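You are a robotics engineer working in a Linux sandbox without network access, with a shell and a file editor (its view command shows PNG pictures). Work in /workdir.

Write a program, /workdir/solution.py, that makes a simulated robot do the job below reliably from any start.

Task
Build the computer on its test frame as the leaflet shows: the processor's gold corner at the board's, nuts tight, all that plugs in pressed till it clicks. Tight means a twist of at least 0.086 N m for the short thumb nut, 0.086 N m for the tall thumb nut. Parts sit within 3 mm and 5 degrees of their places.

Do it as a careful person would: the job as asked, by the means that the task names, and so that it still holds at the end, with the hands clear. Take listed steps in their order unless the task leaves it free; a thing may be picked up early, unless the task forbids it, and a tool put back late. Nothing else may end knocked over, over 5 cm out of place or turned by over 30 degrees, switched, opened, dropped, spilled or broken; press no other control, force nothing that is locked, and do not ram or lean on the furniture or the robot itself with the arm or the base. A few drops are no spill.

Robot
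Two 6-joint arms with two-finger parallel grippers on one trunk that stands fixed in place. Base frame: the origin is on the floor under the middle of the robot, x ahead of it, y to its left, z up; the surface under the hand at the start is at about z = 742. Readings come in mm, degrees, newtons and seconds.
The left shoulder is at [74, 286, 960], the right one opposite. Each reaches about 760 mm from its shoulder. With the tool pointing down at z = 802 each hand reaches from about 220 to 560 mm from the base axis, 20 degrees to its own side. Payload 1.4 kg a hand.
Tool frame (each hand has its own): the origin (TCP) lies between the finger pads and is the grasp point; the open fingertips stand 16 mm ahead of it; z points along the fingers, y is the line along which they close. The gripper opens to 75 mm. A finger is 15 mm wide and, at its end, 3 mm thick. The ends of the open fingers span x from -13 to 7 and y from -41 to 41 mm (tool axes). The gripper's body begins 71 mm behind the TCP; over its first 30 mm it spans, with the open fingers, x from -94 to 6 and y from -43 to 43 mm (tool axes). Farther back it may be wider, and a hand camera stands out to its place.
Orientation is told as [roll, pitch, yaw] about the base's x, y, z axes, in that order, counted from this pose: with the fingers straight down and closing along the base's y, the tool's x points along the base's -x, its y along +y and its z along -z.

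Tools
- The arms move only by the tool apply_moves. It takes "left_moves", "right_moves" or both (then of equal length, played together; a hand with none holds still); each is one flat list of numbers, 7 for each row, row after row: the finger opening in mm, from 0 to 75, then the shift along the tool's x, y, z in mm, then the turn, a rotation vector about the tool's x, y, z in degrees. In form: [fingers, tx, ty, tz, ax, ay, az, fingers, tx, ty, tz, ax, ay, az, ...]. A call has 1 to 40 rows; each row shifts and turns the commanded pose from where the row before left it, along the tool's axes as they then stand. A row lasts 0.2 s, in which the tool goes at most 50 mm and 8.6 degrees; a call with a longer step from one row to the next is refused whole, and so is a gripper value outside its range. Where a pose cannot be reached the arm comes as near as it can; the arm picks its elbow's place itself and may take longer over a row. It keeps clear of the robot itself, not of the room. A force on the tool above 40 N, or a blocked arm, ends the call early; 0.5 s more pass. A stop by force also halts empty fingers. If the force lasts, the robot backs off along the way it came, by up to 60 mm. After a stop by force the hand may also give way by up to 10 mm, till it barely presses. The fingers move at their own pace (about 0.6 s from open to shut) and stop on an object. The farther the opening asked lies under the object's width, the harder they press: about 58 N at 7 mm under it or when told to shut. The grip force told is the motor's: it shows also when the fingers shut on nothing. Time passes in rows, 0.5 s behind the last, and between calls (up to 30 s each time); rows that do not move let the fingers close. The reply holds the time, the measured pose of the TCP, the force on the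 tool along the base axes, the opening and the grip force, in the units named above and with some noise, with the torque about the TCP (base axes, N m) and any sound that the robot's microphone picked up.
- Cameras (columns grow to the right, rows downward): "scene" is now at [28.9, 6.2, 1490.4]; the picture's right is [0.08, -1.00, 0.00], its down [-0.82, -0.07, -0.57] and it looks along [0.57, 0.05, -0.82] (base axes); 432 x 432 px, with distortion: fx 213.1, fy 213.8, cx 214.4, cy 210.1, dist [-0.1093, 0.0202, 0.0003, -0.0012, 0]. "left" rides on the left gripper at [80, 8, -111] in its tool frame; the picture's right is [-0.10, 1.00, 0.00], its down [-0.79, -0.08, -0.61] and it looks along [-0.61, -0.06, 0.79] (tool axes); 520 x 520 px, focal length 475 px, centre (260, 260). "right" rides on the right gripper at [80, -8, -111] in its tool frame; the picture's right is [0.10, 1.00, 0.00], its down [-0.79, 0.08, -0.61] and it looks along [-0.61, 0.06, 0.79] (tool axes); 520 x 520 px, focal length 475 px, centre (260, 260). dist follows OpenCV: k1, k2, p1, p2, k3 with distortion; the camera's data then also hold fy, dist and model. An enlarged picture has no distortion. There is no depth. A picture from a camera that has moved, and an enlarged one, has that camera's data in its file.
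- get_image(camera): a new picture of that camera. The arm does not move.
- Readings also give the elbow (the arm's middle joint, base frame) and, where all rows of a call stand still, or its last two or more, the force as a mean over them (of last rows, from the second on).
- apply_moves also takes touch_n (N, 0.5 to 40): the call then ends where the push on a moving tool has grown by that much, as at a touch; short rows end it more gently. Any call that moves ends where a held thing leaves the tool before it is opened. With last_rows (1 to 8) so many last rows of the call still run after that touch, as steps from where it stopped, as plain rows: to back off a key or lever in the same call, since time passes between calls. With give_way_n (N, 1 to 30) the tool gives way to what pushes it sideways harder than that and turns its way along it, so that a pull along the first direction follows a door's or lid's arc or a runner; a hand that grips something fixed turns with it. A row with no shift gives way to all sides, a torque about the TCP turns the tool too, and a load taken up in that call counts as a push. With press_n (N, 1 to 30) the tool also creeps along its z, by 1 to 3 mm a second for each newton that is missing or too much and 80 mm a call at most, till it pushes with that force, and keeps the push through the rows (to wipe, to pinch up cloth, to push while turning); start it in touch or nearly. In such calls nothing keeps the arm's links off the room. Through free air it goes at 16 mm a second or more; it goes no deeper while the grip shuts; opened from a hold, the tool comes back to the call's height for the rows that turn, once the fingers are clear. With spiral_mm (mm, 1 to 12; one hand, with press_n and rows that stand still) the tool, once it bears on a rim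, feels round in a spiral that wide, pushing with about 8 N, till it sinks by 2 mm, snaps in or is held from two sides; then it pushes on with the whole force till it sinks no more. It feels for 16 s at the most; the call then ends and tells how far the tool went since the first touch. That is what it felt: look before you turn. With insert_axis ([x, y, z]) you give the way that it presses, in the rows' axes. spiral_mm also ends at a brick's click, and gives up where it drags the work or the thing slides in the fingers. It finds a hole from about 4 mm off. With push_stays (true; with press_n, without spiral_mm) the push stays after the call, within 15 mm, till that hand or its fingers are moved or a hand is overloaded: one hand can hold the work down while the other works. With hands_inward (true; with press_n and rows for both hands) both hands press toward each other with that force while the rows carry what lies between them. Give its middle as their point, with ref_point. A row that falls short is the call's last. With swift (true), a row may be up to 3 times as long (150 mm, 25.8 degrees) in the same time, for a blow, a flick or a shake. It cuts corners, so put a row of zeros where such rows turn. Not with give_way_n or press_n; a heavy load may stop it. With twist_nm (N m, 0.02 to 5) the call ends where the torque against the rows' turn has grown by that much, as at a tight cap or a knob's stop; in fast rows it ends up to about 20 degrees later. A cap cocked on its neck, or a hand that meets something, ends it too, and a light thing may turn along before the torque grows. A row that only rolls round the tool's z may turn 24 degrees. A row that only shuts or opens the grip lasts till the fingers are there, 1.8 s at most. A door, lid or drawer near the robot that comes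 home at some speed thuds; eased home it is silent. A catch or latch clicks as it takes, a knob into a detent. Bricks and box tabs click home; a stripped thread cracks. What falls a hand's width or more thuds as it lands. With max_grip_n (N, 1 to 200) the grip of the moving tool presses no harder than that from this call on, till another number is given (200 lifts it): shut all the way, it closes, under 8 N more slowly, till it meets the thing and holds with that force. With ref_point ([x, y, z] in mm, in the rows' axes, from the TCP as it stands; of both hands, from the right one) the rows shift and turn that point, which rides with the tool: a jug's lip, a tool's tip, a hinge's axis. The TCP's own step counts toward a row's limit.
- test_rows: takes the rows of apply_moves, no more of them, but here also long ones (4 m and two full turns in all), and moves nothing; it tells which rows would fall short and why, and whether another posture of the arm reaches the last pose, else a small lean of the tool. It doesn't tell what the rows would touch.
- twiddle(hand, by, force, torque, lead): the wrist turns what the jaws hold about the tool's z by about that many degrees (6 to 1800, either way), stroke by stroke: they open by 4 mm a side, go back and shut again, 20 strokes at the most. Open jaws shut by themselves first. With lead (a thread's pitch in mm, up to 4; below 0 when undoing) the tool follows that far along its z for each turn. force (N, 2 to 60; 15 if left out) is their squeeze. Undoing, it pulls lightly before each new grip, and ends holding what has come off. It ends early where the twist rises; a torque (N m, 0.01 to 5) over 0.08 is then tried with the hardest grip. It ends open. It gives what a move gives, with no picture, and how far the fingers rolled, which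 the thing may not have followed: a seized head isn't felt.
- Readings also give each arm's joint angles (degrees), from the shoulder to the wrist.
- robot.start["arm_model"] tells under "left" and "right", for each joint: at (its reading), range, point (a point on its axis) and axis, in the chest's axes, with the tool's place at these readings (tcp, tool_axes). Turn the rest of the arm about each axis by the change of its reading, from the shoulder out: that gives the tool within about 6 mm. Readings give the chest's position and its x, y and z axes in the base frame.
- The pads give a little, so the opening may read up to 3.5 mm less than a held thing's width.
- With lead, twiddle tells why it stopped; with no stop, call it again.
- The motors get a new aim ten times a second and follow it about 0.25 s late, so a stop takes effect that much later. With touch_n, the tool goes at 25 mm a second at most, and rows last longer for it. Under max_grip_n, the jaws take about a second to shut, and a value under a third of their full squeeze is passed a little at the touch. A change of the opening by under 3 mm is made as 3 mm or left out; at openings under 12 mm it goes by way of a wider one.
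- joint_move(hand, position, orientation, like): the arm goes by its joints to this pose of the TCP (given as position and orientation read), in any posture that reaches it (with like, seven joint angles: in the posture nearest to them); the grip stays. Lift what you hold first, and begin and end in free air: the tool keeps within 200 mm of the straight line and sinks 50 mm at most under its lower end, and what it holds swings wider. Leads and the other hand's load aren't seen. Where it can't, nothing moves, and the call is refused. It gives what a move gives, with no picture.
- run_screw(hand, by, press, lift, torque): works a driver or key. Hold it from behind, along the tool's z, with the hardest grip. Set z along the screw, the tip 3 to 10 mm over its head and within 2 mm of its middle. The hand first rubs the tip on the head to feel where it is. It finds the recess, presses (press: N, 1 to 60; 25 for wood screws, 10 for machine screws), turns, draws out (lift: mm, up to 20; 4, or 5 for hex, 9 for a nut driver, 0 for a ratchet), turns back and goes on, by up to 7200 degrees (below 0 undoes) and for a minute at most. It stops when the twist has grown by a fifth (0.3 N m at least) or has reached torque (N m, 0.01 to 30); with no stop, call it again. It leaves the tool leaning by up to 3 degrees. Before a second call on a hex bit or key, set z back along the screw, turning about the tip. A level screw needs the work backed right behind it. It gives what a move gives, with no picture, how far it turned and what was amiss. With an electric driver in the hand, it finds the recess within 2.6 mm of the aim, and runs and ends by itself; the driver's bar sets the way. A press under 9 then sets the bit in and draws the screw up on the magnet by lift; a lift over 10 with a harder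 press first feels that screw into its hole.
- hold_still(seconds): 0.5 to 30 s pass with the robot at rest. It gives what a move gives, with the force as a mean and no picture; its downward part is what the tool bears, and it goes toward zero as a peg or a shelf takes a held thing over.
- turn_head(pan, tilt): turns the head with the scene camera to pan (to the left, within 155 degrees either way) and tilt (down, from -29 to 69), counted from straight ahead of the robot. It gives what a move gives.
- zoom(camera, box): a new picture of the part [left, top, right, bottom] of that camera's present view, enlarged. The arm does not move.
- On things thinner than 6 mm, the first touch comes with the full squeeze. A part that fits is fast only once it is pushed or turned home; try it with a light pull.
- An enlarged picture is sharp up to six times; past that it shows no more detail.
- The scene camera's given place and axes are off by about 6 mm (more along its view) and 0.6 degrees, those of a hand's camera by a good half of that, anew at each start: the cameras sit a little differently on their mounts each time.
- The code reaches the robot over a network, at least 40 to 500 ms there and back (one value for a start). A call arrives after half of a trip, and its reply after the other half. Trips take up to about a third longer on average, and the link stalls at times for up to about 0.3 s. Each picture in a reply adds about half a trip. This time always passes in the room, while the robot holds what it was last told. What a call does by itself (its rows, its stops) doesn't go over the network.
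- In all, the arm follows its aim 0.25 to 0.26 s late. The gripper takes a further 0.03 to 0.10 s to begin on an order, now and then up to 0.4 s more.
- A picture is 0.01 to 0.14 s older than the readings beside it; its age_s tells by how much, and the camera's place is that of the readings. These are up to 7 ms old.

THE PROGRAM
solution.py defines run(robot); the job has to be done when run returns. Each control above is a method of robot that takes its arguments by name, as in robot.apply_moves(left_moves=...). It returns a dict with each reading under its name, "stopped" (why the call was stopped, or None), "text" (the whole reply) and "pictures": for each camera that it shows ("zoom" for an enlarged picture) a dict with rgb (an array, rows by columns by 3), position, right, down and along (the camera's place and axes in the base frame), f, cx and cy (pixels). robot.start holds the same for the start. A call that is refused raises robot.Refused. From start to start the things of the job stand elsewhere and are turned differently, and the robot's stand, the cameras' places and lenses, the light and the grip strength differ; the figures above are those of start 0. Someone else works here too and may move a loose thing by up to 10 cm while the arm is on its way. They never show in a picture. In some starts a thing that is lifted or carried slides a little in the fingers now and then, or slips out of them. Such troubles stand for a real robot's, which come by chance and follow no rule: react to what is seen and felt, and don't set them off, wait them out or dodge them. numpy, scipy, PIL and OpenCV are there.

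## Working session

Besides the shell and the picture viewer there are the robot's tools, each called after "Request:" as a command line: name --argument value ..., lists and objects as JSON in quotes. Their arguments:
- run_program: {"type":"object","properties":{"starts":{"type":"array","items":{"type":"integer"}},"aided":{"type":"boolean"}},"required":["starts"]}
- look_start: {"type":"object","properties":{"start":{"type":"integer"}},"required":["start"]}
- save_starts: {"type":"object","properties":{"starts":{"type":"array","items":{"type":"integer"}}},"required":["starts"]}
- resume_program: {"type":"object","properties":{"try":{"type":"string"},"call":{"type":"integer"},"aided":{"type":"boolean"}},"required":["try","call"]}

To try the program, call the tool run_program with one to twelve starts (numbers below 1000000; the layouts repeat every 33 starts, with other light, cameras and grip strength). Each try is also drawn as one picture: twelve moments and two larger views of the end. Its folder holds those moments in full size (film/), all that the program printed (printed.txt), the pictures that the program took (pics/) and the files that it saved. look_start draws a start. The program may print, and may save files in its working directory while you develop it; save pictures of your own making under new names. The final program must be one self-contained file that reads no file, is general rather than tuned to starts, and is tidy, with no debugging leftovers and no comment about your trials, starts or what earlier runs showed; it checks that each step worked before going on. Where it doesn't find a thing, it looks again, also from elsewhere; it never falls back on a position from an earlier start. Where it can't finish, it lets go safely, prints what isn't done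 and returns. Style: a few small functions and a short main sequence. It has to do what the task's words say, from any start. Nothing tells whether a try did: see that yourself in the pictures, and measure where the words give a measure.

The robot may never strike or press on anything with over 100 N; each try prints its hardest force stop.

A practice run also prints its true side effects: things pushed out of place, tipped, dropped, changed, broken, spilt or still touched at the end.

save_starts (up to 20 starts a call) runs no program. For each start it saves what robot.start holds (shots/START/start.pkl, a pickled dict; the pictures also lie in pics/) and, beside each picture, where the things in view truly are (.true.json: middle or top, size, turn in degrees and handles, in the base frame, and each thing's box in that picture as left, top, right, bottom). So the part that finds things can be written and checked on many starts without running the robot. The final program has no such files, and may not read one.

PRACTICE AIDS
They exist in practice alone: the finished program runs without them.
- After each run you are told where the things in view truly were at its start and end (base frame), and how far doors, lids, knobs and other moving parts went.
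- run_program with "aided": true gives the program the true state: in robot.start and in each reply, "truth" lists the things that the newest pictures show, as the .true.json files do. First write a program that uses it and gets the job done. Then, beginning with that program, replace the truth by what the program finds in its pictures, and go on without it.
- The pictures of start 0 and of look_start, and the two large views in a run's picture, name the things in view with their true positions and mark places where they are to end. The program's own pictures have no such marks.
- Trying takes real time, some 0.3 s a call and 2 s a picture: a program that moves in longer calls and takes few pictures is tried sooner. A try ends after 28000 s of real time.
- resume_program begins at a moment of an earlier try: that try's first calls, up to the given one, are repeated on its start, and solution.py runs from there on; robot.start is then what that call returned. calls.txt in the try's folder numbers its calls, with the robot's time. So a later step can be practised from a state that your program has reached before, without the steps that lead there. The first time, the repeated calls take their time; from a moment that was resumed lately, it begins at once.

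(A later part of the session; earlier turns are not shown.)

View /tmp/m.png

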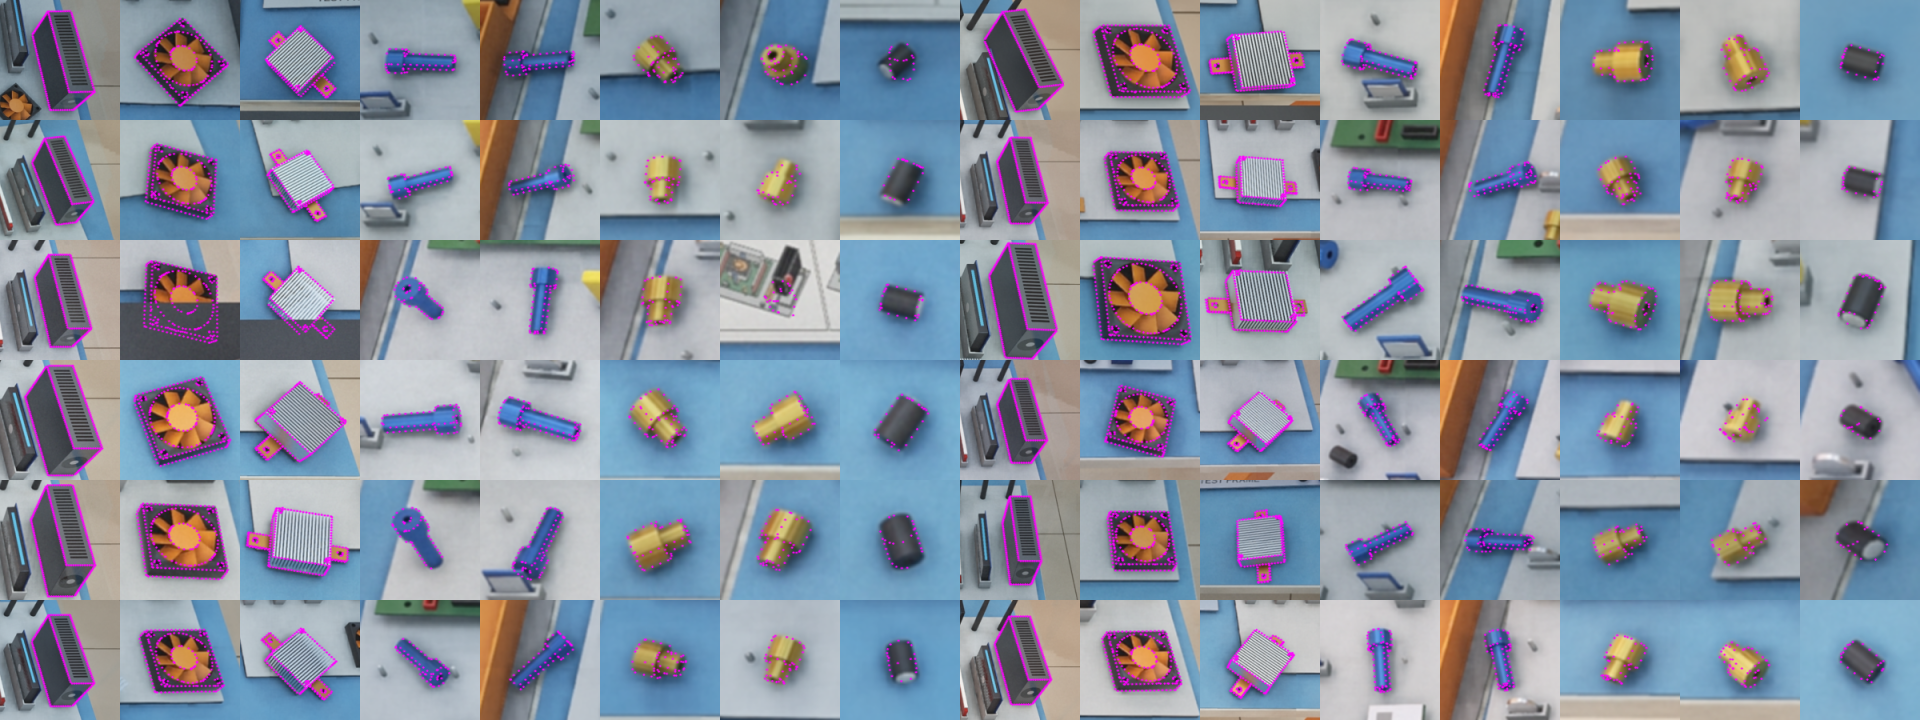

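```bash
cd /workdir && ls -la . src exp && wc -l src/*.py
```

```text
.:
total 48
drwxr-xr-x  8 agent agent 4096 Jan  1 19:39 .
drwxr-xr-x 22 root  root  4096 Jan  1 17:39 ..
drwxr-xr-x  2 agent agent 4096 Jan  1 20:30 exp
-rw-r--r--  1 agent agent  690 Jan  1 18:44 mont.py
drwxr-xr-x  2 agent agent 4096 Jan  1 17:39 pics
drwxr-xr-x 26 agent agent 4096 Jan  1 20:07 runs
drwxr-xr-x 22 agent agent 4096 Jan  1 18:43 shots
-rw-r--r--  1 agent agent 5226 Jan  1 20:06 solution.py
drwxr-xr-x  2 agent agent 4096 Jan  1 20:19 src
drwxr-xr-x  3 agent agent 4096 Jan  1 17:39 start0

exp:
total 220
drwxr-xr-x 2 agent agent  4096 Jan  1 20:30 .
drwxr-xr-x 8 agent agent  4096 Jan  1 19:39 ..
-rw-r--r-- 1 agent agent  3453 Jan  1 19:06 base.py
-rw-r--r-- 1 agent agent  1363 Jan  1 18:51 e1.py
-rw-r--r-- 1 agent agent  2071 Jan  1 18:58 e2.py
-rw-r--r-- 1 agent agent  1543 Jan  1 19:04 e3.py
-rw-r--r-- 1 agent agent   719 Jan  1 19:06 e4.py
-rw-r--r-- 1 agent agent  2169 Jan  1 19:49 e5.py
-rw-r--r-- 1 agent agent  1773 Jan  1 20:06 e6.py
-rw-r--r-- 1 agent agent   814 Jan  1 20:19 fake.py
-rw-r--r-- 1 agent agent  7270 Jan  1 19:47 fing.pkl
-rw-r--r-- 1 agent agent 33799 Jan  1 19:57 ltray.pkl
-rw-r--r-- 1 agent agent  5590 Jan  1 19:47 mod1.py
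-rw-r--r-- 1 agent agent  5775 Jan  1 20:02 mod2.py
-rw-r--r-- 1 agent agent 74905 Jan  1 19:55 poses.pkl
-rw-r--r-- 1 agent agent 16957 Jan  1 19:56 rtray.pkl
-rw-r--r-- 1 agent agent  2066 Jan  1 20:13 scam.pkl
-rw-r--r-- 1 agent agent   834 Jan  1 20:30 t_survey.py
-rw-r--r-- 1 agent agent   421 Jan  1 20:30 t_survey.sh
-rw-r--r-- 1 agent agent  1610 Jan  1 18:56 u.py
-rw-r--r-- 1 agent agent  6901 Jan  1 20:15 v.py

src:
total 84
drwxr-xr-x 2 agent agent  4096 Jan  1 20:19 .
drwxr-xr-x 8 agent agent  4096 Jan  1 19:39 ..
-rw-r--r-- 1 agent agent  3937 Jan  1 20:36 10_geom.py
-rw-r--r-- 1 agent agent  4648 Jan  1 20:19 20_models.py
-rw-r--r-- 1 agent agent  4717 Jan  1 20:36 25_parts.py
-rw-r--r-- 1 agent agent 11480 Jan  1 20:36 30_vision.py
-rw-r--r-- 1 agent agent  2651 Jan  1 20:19 40_kin.py
-rw-r--r-- 1 agent agent  7084 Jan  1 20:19 50_world.py
-rw-r--r-- 1 agent agent  7512 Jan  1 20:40 55_search.py
-rw-r--r-- 1 agent agent  2589 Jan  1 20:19 57_room.py
-rw-r--r-- 1 agent agent  4578 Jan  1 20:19 60_arm.py
-rw-r--r-- 1 agent agent  5502 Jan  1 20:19 65_bench.py
-rw-r--r-- 1 agent agent  3239 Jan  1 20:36 70_find.py
  115 src/10_geom.py
   66 src/20_models.py
   59 src/25_parts.py
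  203 src/30_vision.py
   49 src/40_kin.py
  157 src/50_world.py
  125 src/55_search.py
   48 src/57_room.py
   92 src/60_arm.py
  110 src/65_bench.py
   53 src/70_find.py
 1077 total
```

```bash
cd /workdir && cat src/10_geom.py src/20_models.py src/25_parts.py
```

```text
"""Builds the computer on its test frame."""
import itertools

import cv2
import numpy as np
from scipy.spatial import ConvexHull
from scipy.spatial.transform import Rotation

# ---------------------------------------------------------------- poses (4 x 4, mm and degrees)

inv, norm = np.linalg.inv, np.linalg.norm
X, Y, Z = np.eye(3)


def shift(x=0., y=0., z=0.):
    pose = np.eye(4)
    pose[:3, 3] = x, y, z
    return pose


def turn(x=0., y=0., z=0.):
    pose = np.eye(4)
    pose[:3, :3] = cv2.Rodrigues(np.radians([x, y, z]))[0]
    return pose


def turn_of(pose):
    return Rotation.from_matrix(pose[:3, :3]).as_rotvec(degrees=True)


def yaw_of(pose):
    return np.degrees(np.arctan2(pose[1, 0], pose[0, 0]))


def tilt_of(pose):
    return np.degrees(np.arccos(np.clip(pose[2, 2], -1, 1)))


def apply(pose, points):
    return np.asarray(points, float) @ pose[:3, :3].T + pose[:3, 3]


def about(point, step):
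    """The motion that turns by step[3:] about the point and shifts by step[:3]."""
    return shift(*(point + step[:3])) @ turn(*step[3:]) @ shift(*-point)


def step_to(a, b):
    """Shift and turn, in the outer axes, that lead from pose a to pose b."""
    return np.r_[b[:3, 3] - a[:3, 3], turn_of(b @ inv(a))]


def unit(v):
    return v / np.maximum(norm(v, axis=-1, keepdims=True), 1e-9)


# ---------------------------------------------------------------- shapes, made of convex solids

class Solid:
    def __init__(self, points, colour):
        self.points, self.colour = np.array(points, float), np.array(colour, float)
        self.box = np.array(list(itertools.product(*zip(self.points.min(0), self.points.max(0)))))
        hull = ConvexHull(self.points)
        self.planes = np.unique(hull.equations.round(5) + 0., axis=0)
        normal = hull.equations[:, :3]
        edges = [(np.delete(hull.simplices[f], k), normal[[f, g]]) for f, row in enumerate(hull.neighbors)
                 for k, g in enumerate(row) if f < g and normal[f] @ normal[g] < .9999]
        self.edges, self.faces = map(np.array, zip(*edges))

    def moved(self, pose):
        return Solid(apply(pose, self.points), self.colour)


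def block(x0, x1, y0, y1, z0, z1, colour):
    return [Solid(list(itertools.product((x0, x1), (y0, y1), (z0, z1))), colour)]


def box(x, y, width, depth, z0, z1, colour):
    return block(x - width / 2, x + width / 2, y - depth / 2, y + depth / 2, z0, z1, colour)


def rod(x, y, width, z0, z1, colour, top=None, sides=16):
    a = np.arange(sides) * 2 * np.pi / sides
    return [Solid([(x + d / 2 * np.cos(t), y + d / 2 * np.sin(t), z)
                   for d, z in ((width, z0), (top or width, z1)) for t in a], colour)]


def slot(x, y, width, depth, z0, z1, wall, colour):
    return sum((box(x + s * (width - wall) / 2, y, wall, depth, z0, z1, colour)
                + box(x, y + s * (depth - wall) / 2, width - 2 * wall, wall, z0, z1, colour) for s in (-1, 1)), [])


def plate(outline, z0, z1, colour):
    return [Solid([(x, y, z) for z in (z0, z1) for x, y in outline], colour)]


def dots(solids, spacing):
    """Points spread over the edges and faces of a shape."""
    found = []
    for solid in solids:
        for corners in solid.points[ConvexHull(solid.points).simplices]:
            n = int(norm(corners - corners[[1, 2, 0]], axis=1).max() / spacing * 1.5) + 1
            found += [np.array([(i, j, n - i - j) for i in range(n + 1) for j in range(n + 1 - i)]) @ corners / n]
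    found = np.concatenate(found)
    corners = np.concatenate([solid.points for solid in solids])
    return np.r_[corners, found[np.unique(np.round(found / spacing), axis=0, return_index=True)[1]]]


def distance_to(solids, points):
    """How far the points are from a shape, at least; negative inside it."""
    return np.min([(points @ s.planes[:, :3].T + s.planes[:, 3]).max(-1) for s in solids], 0)


def placed(pose, solids):
    return [solid.moved(pose) for solid in solids]


# ---------------------------------------------------------------- the things (x to the right, y to the back, as on the leaflet)

GREEN, RED, WHITE, BLACK, BLUE = (45, 105, 60), (175, 40, 35), (225, 222, 212), (42, 42, 44), (40, 75, 160)
STEEL, BRASS, ORANGE, YELLOW = (165, 170, 175), (175, 140, 50), (215, 115, 40), (230, 205, 45)
GREY, MAT, SHADE, MIRROR = (185, 185, 187), (85, 140, 185), (9, 9, 9), (60, 95, 70)
DARK, COPPER, ZINC, TEAL, NAVY = (62, 64, 70), (205, 135, 60), (150, 152, 155), (65, 130, 135), (45, 60, 120)

HOLES = (-75.1, 75.3), (75.2, 75.3), (-63.1, -77), (45.1, -77)
SOCKET = shift(12, -11.7)
BOARD_SHAPE = (box(0, 0, 170, 170, -1.7, 0, GREEN) + sum((rod(x, y, 4.9, -1, .05, BLACK) for x, y in HOLES), [])
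         + block(-42, 58, 60.4, 84.4, 0, 32.3, MIRROR) + block(-42, 58, 60.4, 84.4, 32.3, 32.8, STEEL)
         + slot(-46.1, -11.8, 8.3, 140, 0, 6, 1.7, RED) + slot(72.2, -11.8, 8.3, 140, 0, 6, 1.7, RED)
         + slot(-78.2, -7.8, 8.3, 90, 0, 7.9, 1.7, WHITE) + slot(-22, 40.3, 28.3, 7.8, 0, 6.9, 1.6, BLUE)
         + slot(-18, -73.9, 26.1, 9.1, 0, 6.9, 1.6, BLACK)
         + rod(46.1, 42.3, 10.2, 0, 1.8, WHITE) + rod(46.1, 42.3, 2.7, 1.8, 7, BRASS)
         + plate([(-20.2, -28.4), (-20.2, -44), (-4.6, -44)], 0, .1, YELLOW)
         + sum((rod(-33.1, y, 5.9, 0, 6.4, MIRROR) + rod(-33.1, y, 5.9, 6.4, 6.7, GREY) for y in (-19.8, -10.8, -1.8, 7.2)), [])
         + placed(SOCKET, box(0, 0, 44.7, 44.7, 0, 2.7, BLACK))
         + sum((placed(SOCKET @ turn(0, 0, a), box(0, 20.8, 44.7, 3.1, 2.7, 5.3, WHITE)
                       + box(20.8, 15.1, 3.1, 8.3, 2.7, 5.3, WHITE) + box(-20.8, 15.1, 3.1, 8.3, 2.7, 5.3, WHITE)
                       + rod(0, 45, 8, 0, 6.5, MIRROR) + rod(0, 45, 8, 6.5, 6.8, STEEL) + rod(0, 45, 4, 6.8, 16.5, GREY))
                for a in (0, 180)), []))

BOARD_SEAT = shift(-38.6, 4.7, 13.8)
FRAME = (box(0, 0, 307, 219.7, -3, 0, (150, 150, 158))
         + placed(BOARD_SEAT, sum((rod(x, y, 8.7, -13.8, -1.7, BRASS, sides=6) + rod(x, y, 3.8, -1.7, 6.6, BRASS)
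                                   for x, y in HOLES), []))
         + sum((rod(x, 100.1, 10.6, 0, 12.4, BRASS, sides=6) + rod(x, 100.1, 5.9, 12.4, 18, BRASS) for x in (-144, 144)), [])
         + slot(78.1, -37.1, 14.1, 77.3, 0, 25.3, 1.8, ORANGE) + slot(78.1, 47.1, 14.1, 77.3, 0, 25.3, 1.8, ORANGE)
         + slot(128.1, 5.1, 47.6, 157.6, 0, 14.3, 3.2, (20, 20, 20)) + slot(102.1, -97.3, 22.7, 14.7, 0, 12, 4, BLUE)
         + rod(68, -97.3, 15.7, 0, 8.3, BLACK) + rod(68, -97.3, 10.8, 8.3, 9.7, GREY))


def tray(x0, x1, y0, y1):
    return block(x0, x1, y0, y1, -3, 0, GREY) + block(x0 + 1, x1 - 1, y0 + 1, y1 - 1, -6, -3, BLACK)


LEFT_TRAY = (tray(-100, 100, -260, 80) + rod(55, -172, 3, 0, 4.6, ZINC, sides=8) + box(55, -230, 24, 24, 0, 8, ZINC)
             + sum((rod(x, -125, 3.6, 0, 10.6, ZINC, sides=8) + rod(x, -230, 3.6, 0, 4.7, ZINC, sides=8) for x in (-75, -25)), [])
             + slot(55, -122, 19, 11.5, 0, 11, 2, ZINC) + slot(-10, -178, 29, 8, 0, 10.6, 2, ZINC)
             + slot(-70, -178, 27, 10.2, 0, 7, 2, ZINC))
RIGHT_TRAY = (tray(-20, 190, -175, 195) + slot(90, 0, 21.5, 137, 0, 24, 2, ZINC)
              + sum((slot(x, 0, 12.8, 139.8, 0, 18, 2, ZINC) + slot(x * 45 / 42, 145, 13.9, 77, 0, 20, 2, ZINC) for x in (0, 42)), []))

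# The mat in the base's axes, from its front left corner, and the room to keep out of beside and behind it.
TABLE_TOP, MAT_WIDTH, MAT_DEPTH = 742, 821, 448
TABLE = (block(0, 600, -MAT_WIDTH, 0, -20, 0, MAT) + block(0, 600, 0, 400, -20, 0, (140, 140, 150))
         + block(62, 400, 20, 400, 0, 33, ORANGE) + block(MAT_DEPTH + 39, 650, -MAT_WIDTH, 400, 0, 200, WHITE)
         + sum((block(MAT_DEPTH + d, 600, -415, 30, 0, 1.7 * d + 25, WHITE) for d in (0, 15, 30, 45)), []))

CHEST = block(0, 168, -420, 420, 795, 852, DARK) + rod(60, 300, 110, 852, 1000, DARK) + rod(60, -300, 110, 852, 1000, DARK)
TIP = 13.7
_LEVELS = [[(x, y, z) for x in xs for y in ys] for z, xs, ys in (
    (TIP, (-6, 6), (0, 2.9)), (-11.7, (-27.3, 5.6), (.6, 7.6)), (-51, (-65.5, 6.4), (3.4, 23.3)), (-70, (-84, 9), (3.4, 23.3)))]
FINGER = [Solid(a + b, SHADE) for a, b in zip(_LEVELS, _LEVELS[1:])]
FINGERS = FINGER, placed(np.diag([1., -1, 1, 1]), FINGER)
PALM = block(-94, 11, -60, 60, -100, -70, SHADE)
WRIST = rod(-44, 0, 70, -200, -100, SHADE, sides=8) + block(0, 96, -22, 22, -128, -97, SHADE)
MOUNT = {'left': shift(80.05, 8.1, -111.3) @ turn(-28.48, -31.42, 91.8),
         'right': shift(80.35, -8.15, -111.75) @ turn(-30.56, -27.75, 81.11)}


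def gripper(pose, gap):
    return [(FINGERS[0], pose @ shift(y=gap / 2)), (FINGERS[1], pose @ shift(y=-gap / 2)), (PALM, pose)]


class Kind:
    """A kind of part, with its origin under its middle.

    folds: how many turns about its z leave it as it is. pinches: where it can be taken, as (point, closing axis, width).
    rests: the poses in which it can lie on a level top. entry: how far above its seat it first touches."""

    def __init__(self, name, solids, folds, pinches, rests, entry):
        self.name, self.solids, self.pinches, self.entry = name, solids, pinches, entry
        self.turns = np.array([turn(z=a) for a in np.arange(folds) * 360 / folds])
        self.points = np.concatenate([solid.points for solid in solids])
        self.dots = dots(solids, 6)
        self.middle = (self.points.min(0) + self.points.max(0)) / 2
        self.rests = [shift(*-apply(rest, self.middle)[:2], -apply(rest, self.points)[:, 2].min()) @ rest for rest in rests]


def nut(name, height, lean, colour):
    solids = rod(0, 0, 10, 0, height - 11, colour) + rod(0, 0, 16, height - 11, height, colour) + rod(0, 0, 4.6, -.1, height + .1, BLACK)
    pinches = [((0, 0, height - 5), Y, 16)] + [((0, 0, z), Y, 10) for z in (4, 21) if z < height - 11]
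    return Kind(name, solids, 24, pinches, [UP, turn(y=90 - lean), OVER], 6)


UP, OVER, FLAT, FLIPPED = turn(), turn(y=180), turn(y=90), turn(y=-90)
BOARD = Kind('main board', BOARD_SHAPE, 1, [((8, 72.4, 22), Y, 24), ((12, -11.7, 3.2), Y, 44.7), ((12, 3.4, 3.2), X, 44.7)], [UP], 6.6)
SHORT_NUT, TALL_NUT = nut('short thumb nut', 20, 0, BRASS), nut('tall thumb nut', 42, 5, BLUE)
PROCESSOR = Kind('processor', box(0, 0, 37.6, 37.6, 0, 1, GREEN) + box(0, 0, 36, 36, 1, 4, GREY) + box(7, 7, 10.2, 10.2, 4, 4.1, (115, 115, 118))
                 + plate([(-17, -17), (-17, -2.8), (-2.8, -17)], 4, 4.1, YELLOW),
                 1, [((0, 0, 2.5), X, 37), ((0, 0, 2.5), Y, 37)], [UP, OVER], 2.6)
BEEPER = Kind('beeper', rod(0, 0, 12, 0, 16, BLACK) + rod(0, 0, 9, 16, 16.1, WHITE), 24, [((0, 0, 10), Y, 12)], [UP, FLAT, OVER], 5.2)
CARD = Kind('wireless card', box(0, 0, 1.7, 22, 0, 28, BLUE) + box(0, 0, 3.3, 18, 10.7, 23.8, GREY),
            2, [((0, 0, 20), X, 3.3), ((0, 0, 20), Y, 22)], [FLAT], 6)
CELL = Kind('coin cell', placed(shift(z=10) @ turn(y=90), rod(0, 0, 20, -1.6, 1.6, GREY, sides=20)),
            2, [((0, 0, 14), X, 3.2), ((0, 0, 10), Y, 20)], [FLAT], 6)
MEMORY = Kind('memory module', box(0, 0, 1.3, 132.2, 0, 7, BRASS) + box(0, 0, 5.9, 132.2, 7, 34, RED) + box(0, 0, 5.9, 120, 34, 37, WHITE),
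              2, [((0, y, 28), X, 5.9) for y in (0, -45, 45)] + [((0, y, 18.5), Z, 37) for y in (-40, 40)], [FLAT], 5)
COOLER = Kind('finned cooler', box(0, 0, 15.8, 105.7, 0, 2.2, COPPER) + box(0, 0, 58, 58, 3, 27.7, STEEL)
              + sum((rod(0, 45 * s, 5.5, 0, 2.3, DARK) + rod(25 * s, 25 * s, 3, 27.7, 34.5, GREY, sides=8) for s in (-1, 1)), []),
              2, [((0, 0, 17), X, 58), ((0, 0, 17), Y, 58)], [UP], 9.7)
FAN = Kind('cooler fan', box(0, 0, 60, 60, 0, 15, BLACK) + rod(0, 0, 54, -.05, 15.05, (150, 80, 35), sides=20) + rod(0, 0, 25, 1, 15.1, ORANGE)
           + sum((rod(x, y, 5, -.1, 15.1, SHADE, sides=8) for x in (-25.2, 25.2) for y in (-25.2, 25.2)), []),
           4, [((0, 0, 8), X, 60)], [UP], 6.8)
GRAPHICS = Kind('graphics card', block(5.7, 7.5, -65.2, 65.2, 8, 69, NAVY) + block(-7, 5.7, -60.3, 60.3, 10, 66.6, DARK)
                + box(-.75, 0, 4.2, 99, 66.6, 66.7, (100, 180, 235)),
                1, [((.25, y, 56), X, 14.5) for y in (0, -40, 40)], [FLAT, FLIPPED], 7)
SUPPLY = Kind('power supply', box(0, 0, 40, 150, 0, 81, DARK), 2, [((0, y, 66), X, 40) for y in (0, -45, 45)], [UP], 14.3)
DRIVE = Kind('solid state drive', box(0, 0, 6.8, 70, 0, 100, BLACK) + box(0, 0, 7, 57, 41, 55, GREY) + box(0, 0, 7, 57, 55, 92, TEAL),
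             2, [((0, 0, z), X, 7) for z in (86, 50)] + [((0, 0, 60), Y, 70)], [FLAT], 25.3)
AERIAL = Kind('aerial', rod(0, 0, 12, 0, 21, BLACK) + rod(0, 0, 12, 21, 108, BLACK, 7.6),
              24, [((0, 0, z), Y, 13 - z / 20) for z in (95, 65, 35)], [turn(y=91)], 5.6)
STICK = Kind('boot stick', box(0, 0, 4.5, 12, 0, 13, STEEL) + box(0, 0, 8, 17.3, 13, 50, YELLOW),
             2, [((0, 0, z), axis, width) for z in (41, 22) for axis, width in ((X, 8), (Y, 17.3))], [FLAT], 10)

# Where the parts stand on the trays.
LEFT_HOMES = [(BOARD, shift(z=15.7)), (PROCESSOR, shift(55, -230, 8) @ turn(z=90)), (STICK, shift(55, -122) @ turn(z=90)),
              (CARD, shift(-10, -178) @ turn(z=90)), (CELL, shift(-70, -178) @ turn(z=90))]
RIGHT_HOMES = [(MEMORY, shift()), (MEMORY, shift(42)), (GRAPHICS, shift(90)), (DRIVE, shift(0, 145)), (DRIVE, shift(45, 145)),
               (AERIAL, shift(105, 160)), (AERIAL, shift(160, 160))]
STRAYS = [SUPPLY, FAN, COOLER, TALL_NUT, TALL_NUT, SHORT_NUT, SHORT_NUT, BEEPER]
```

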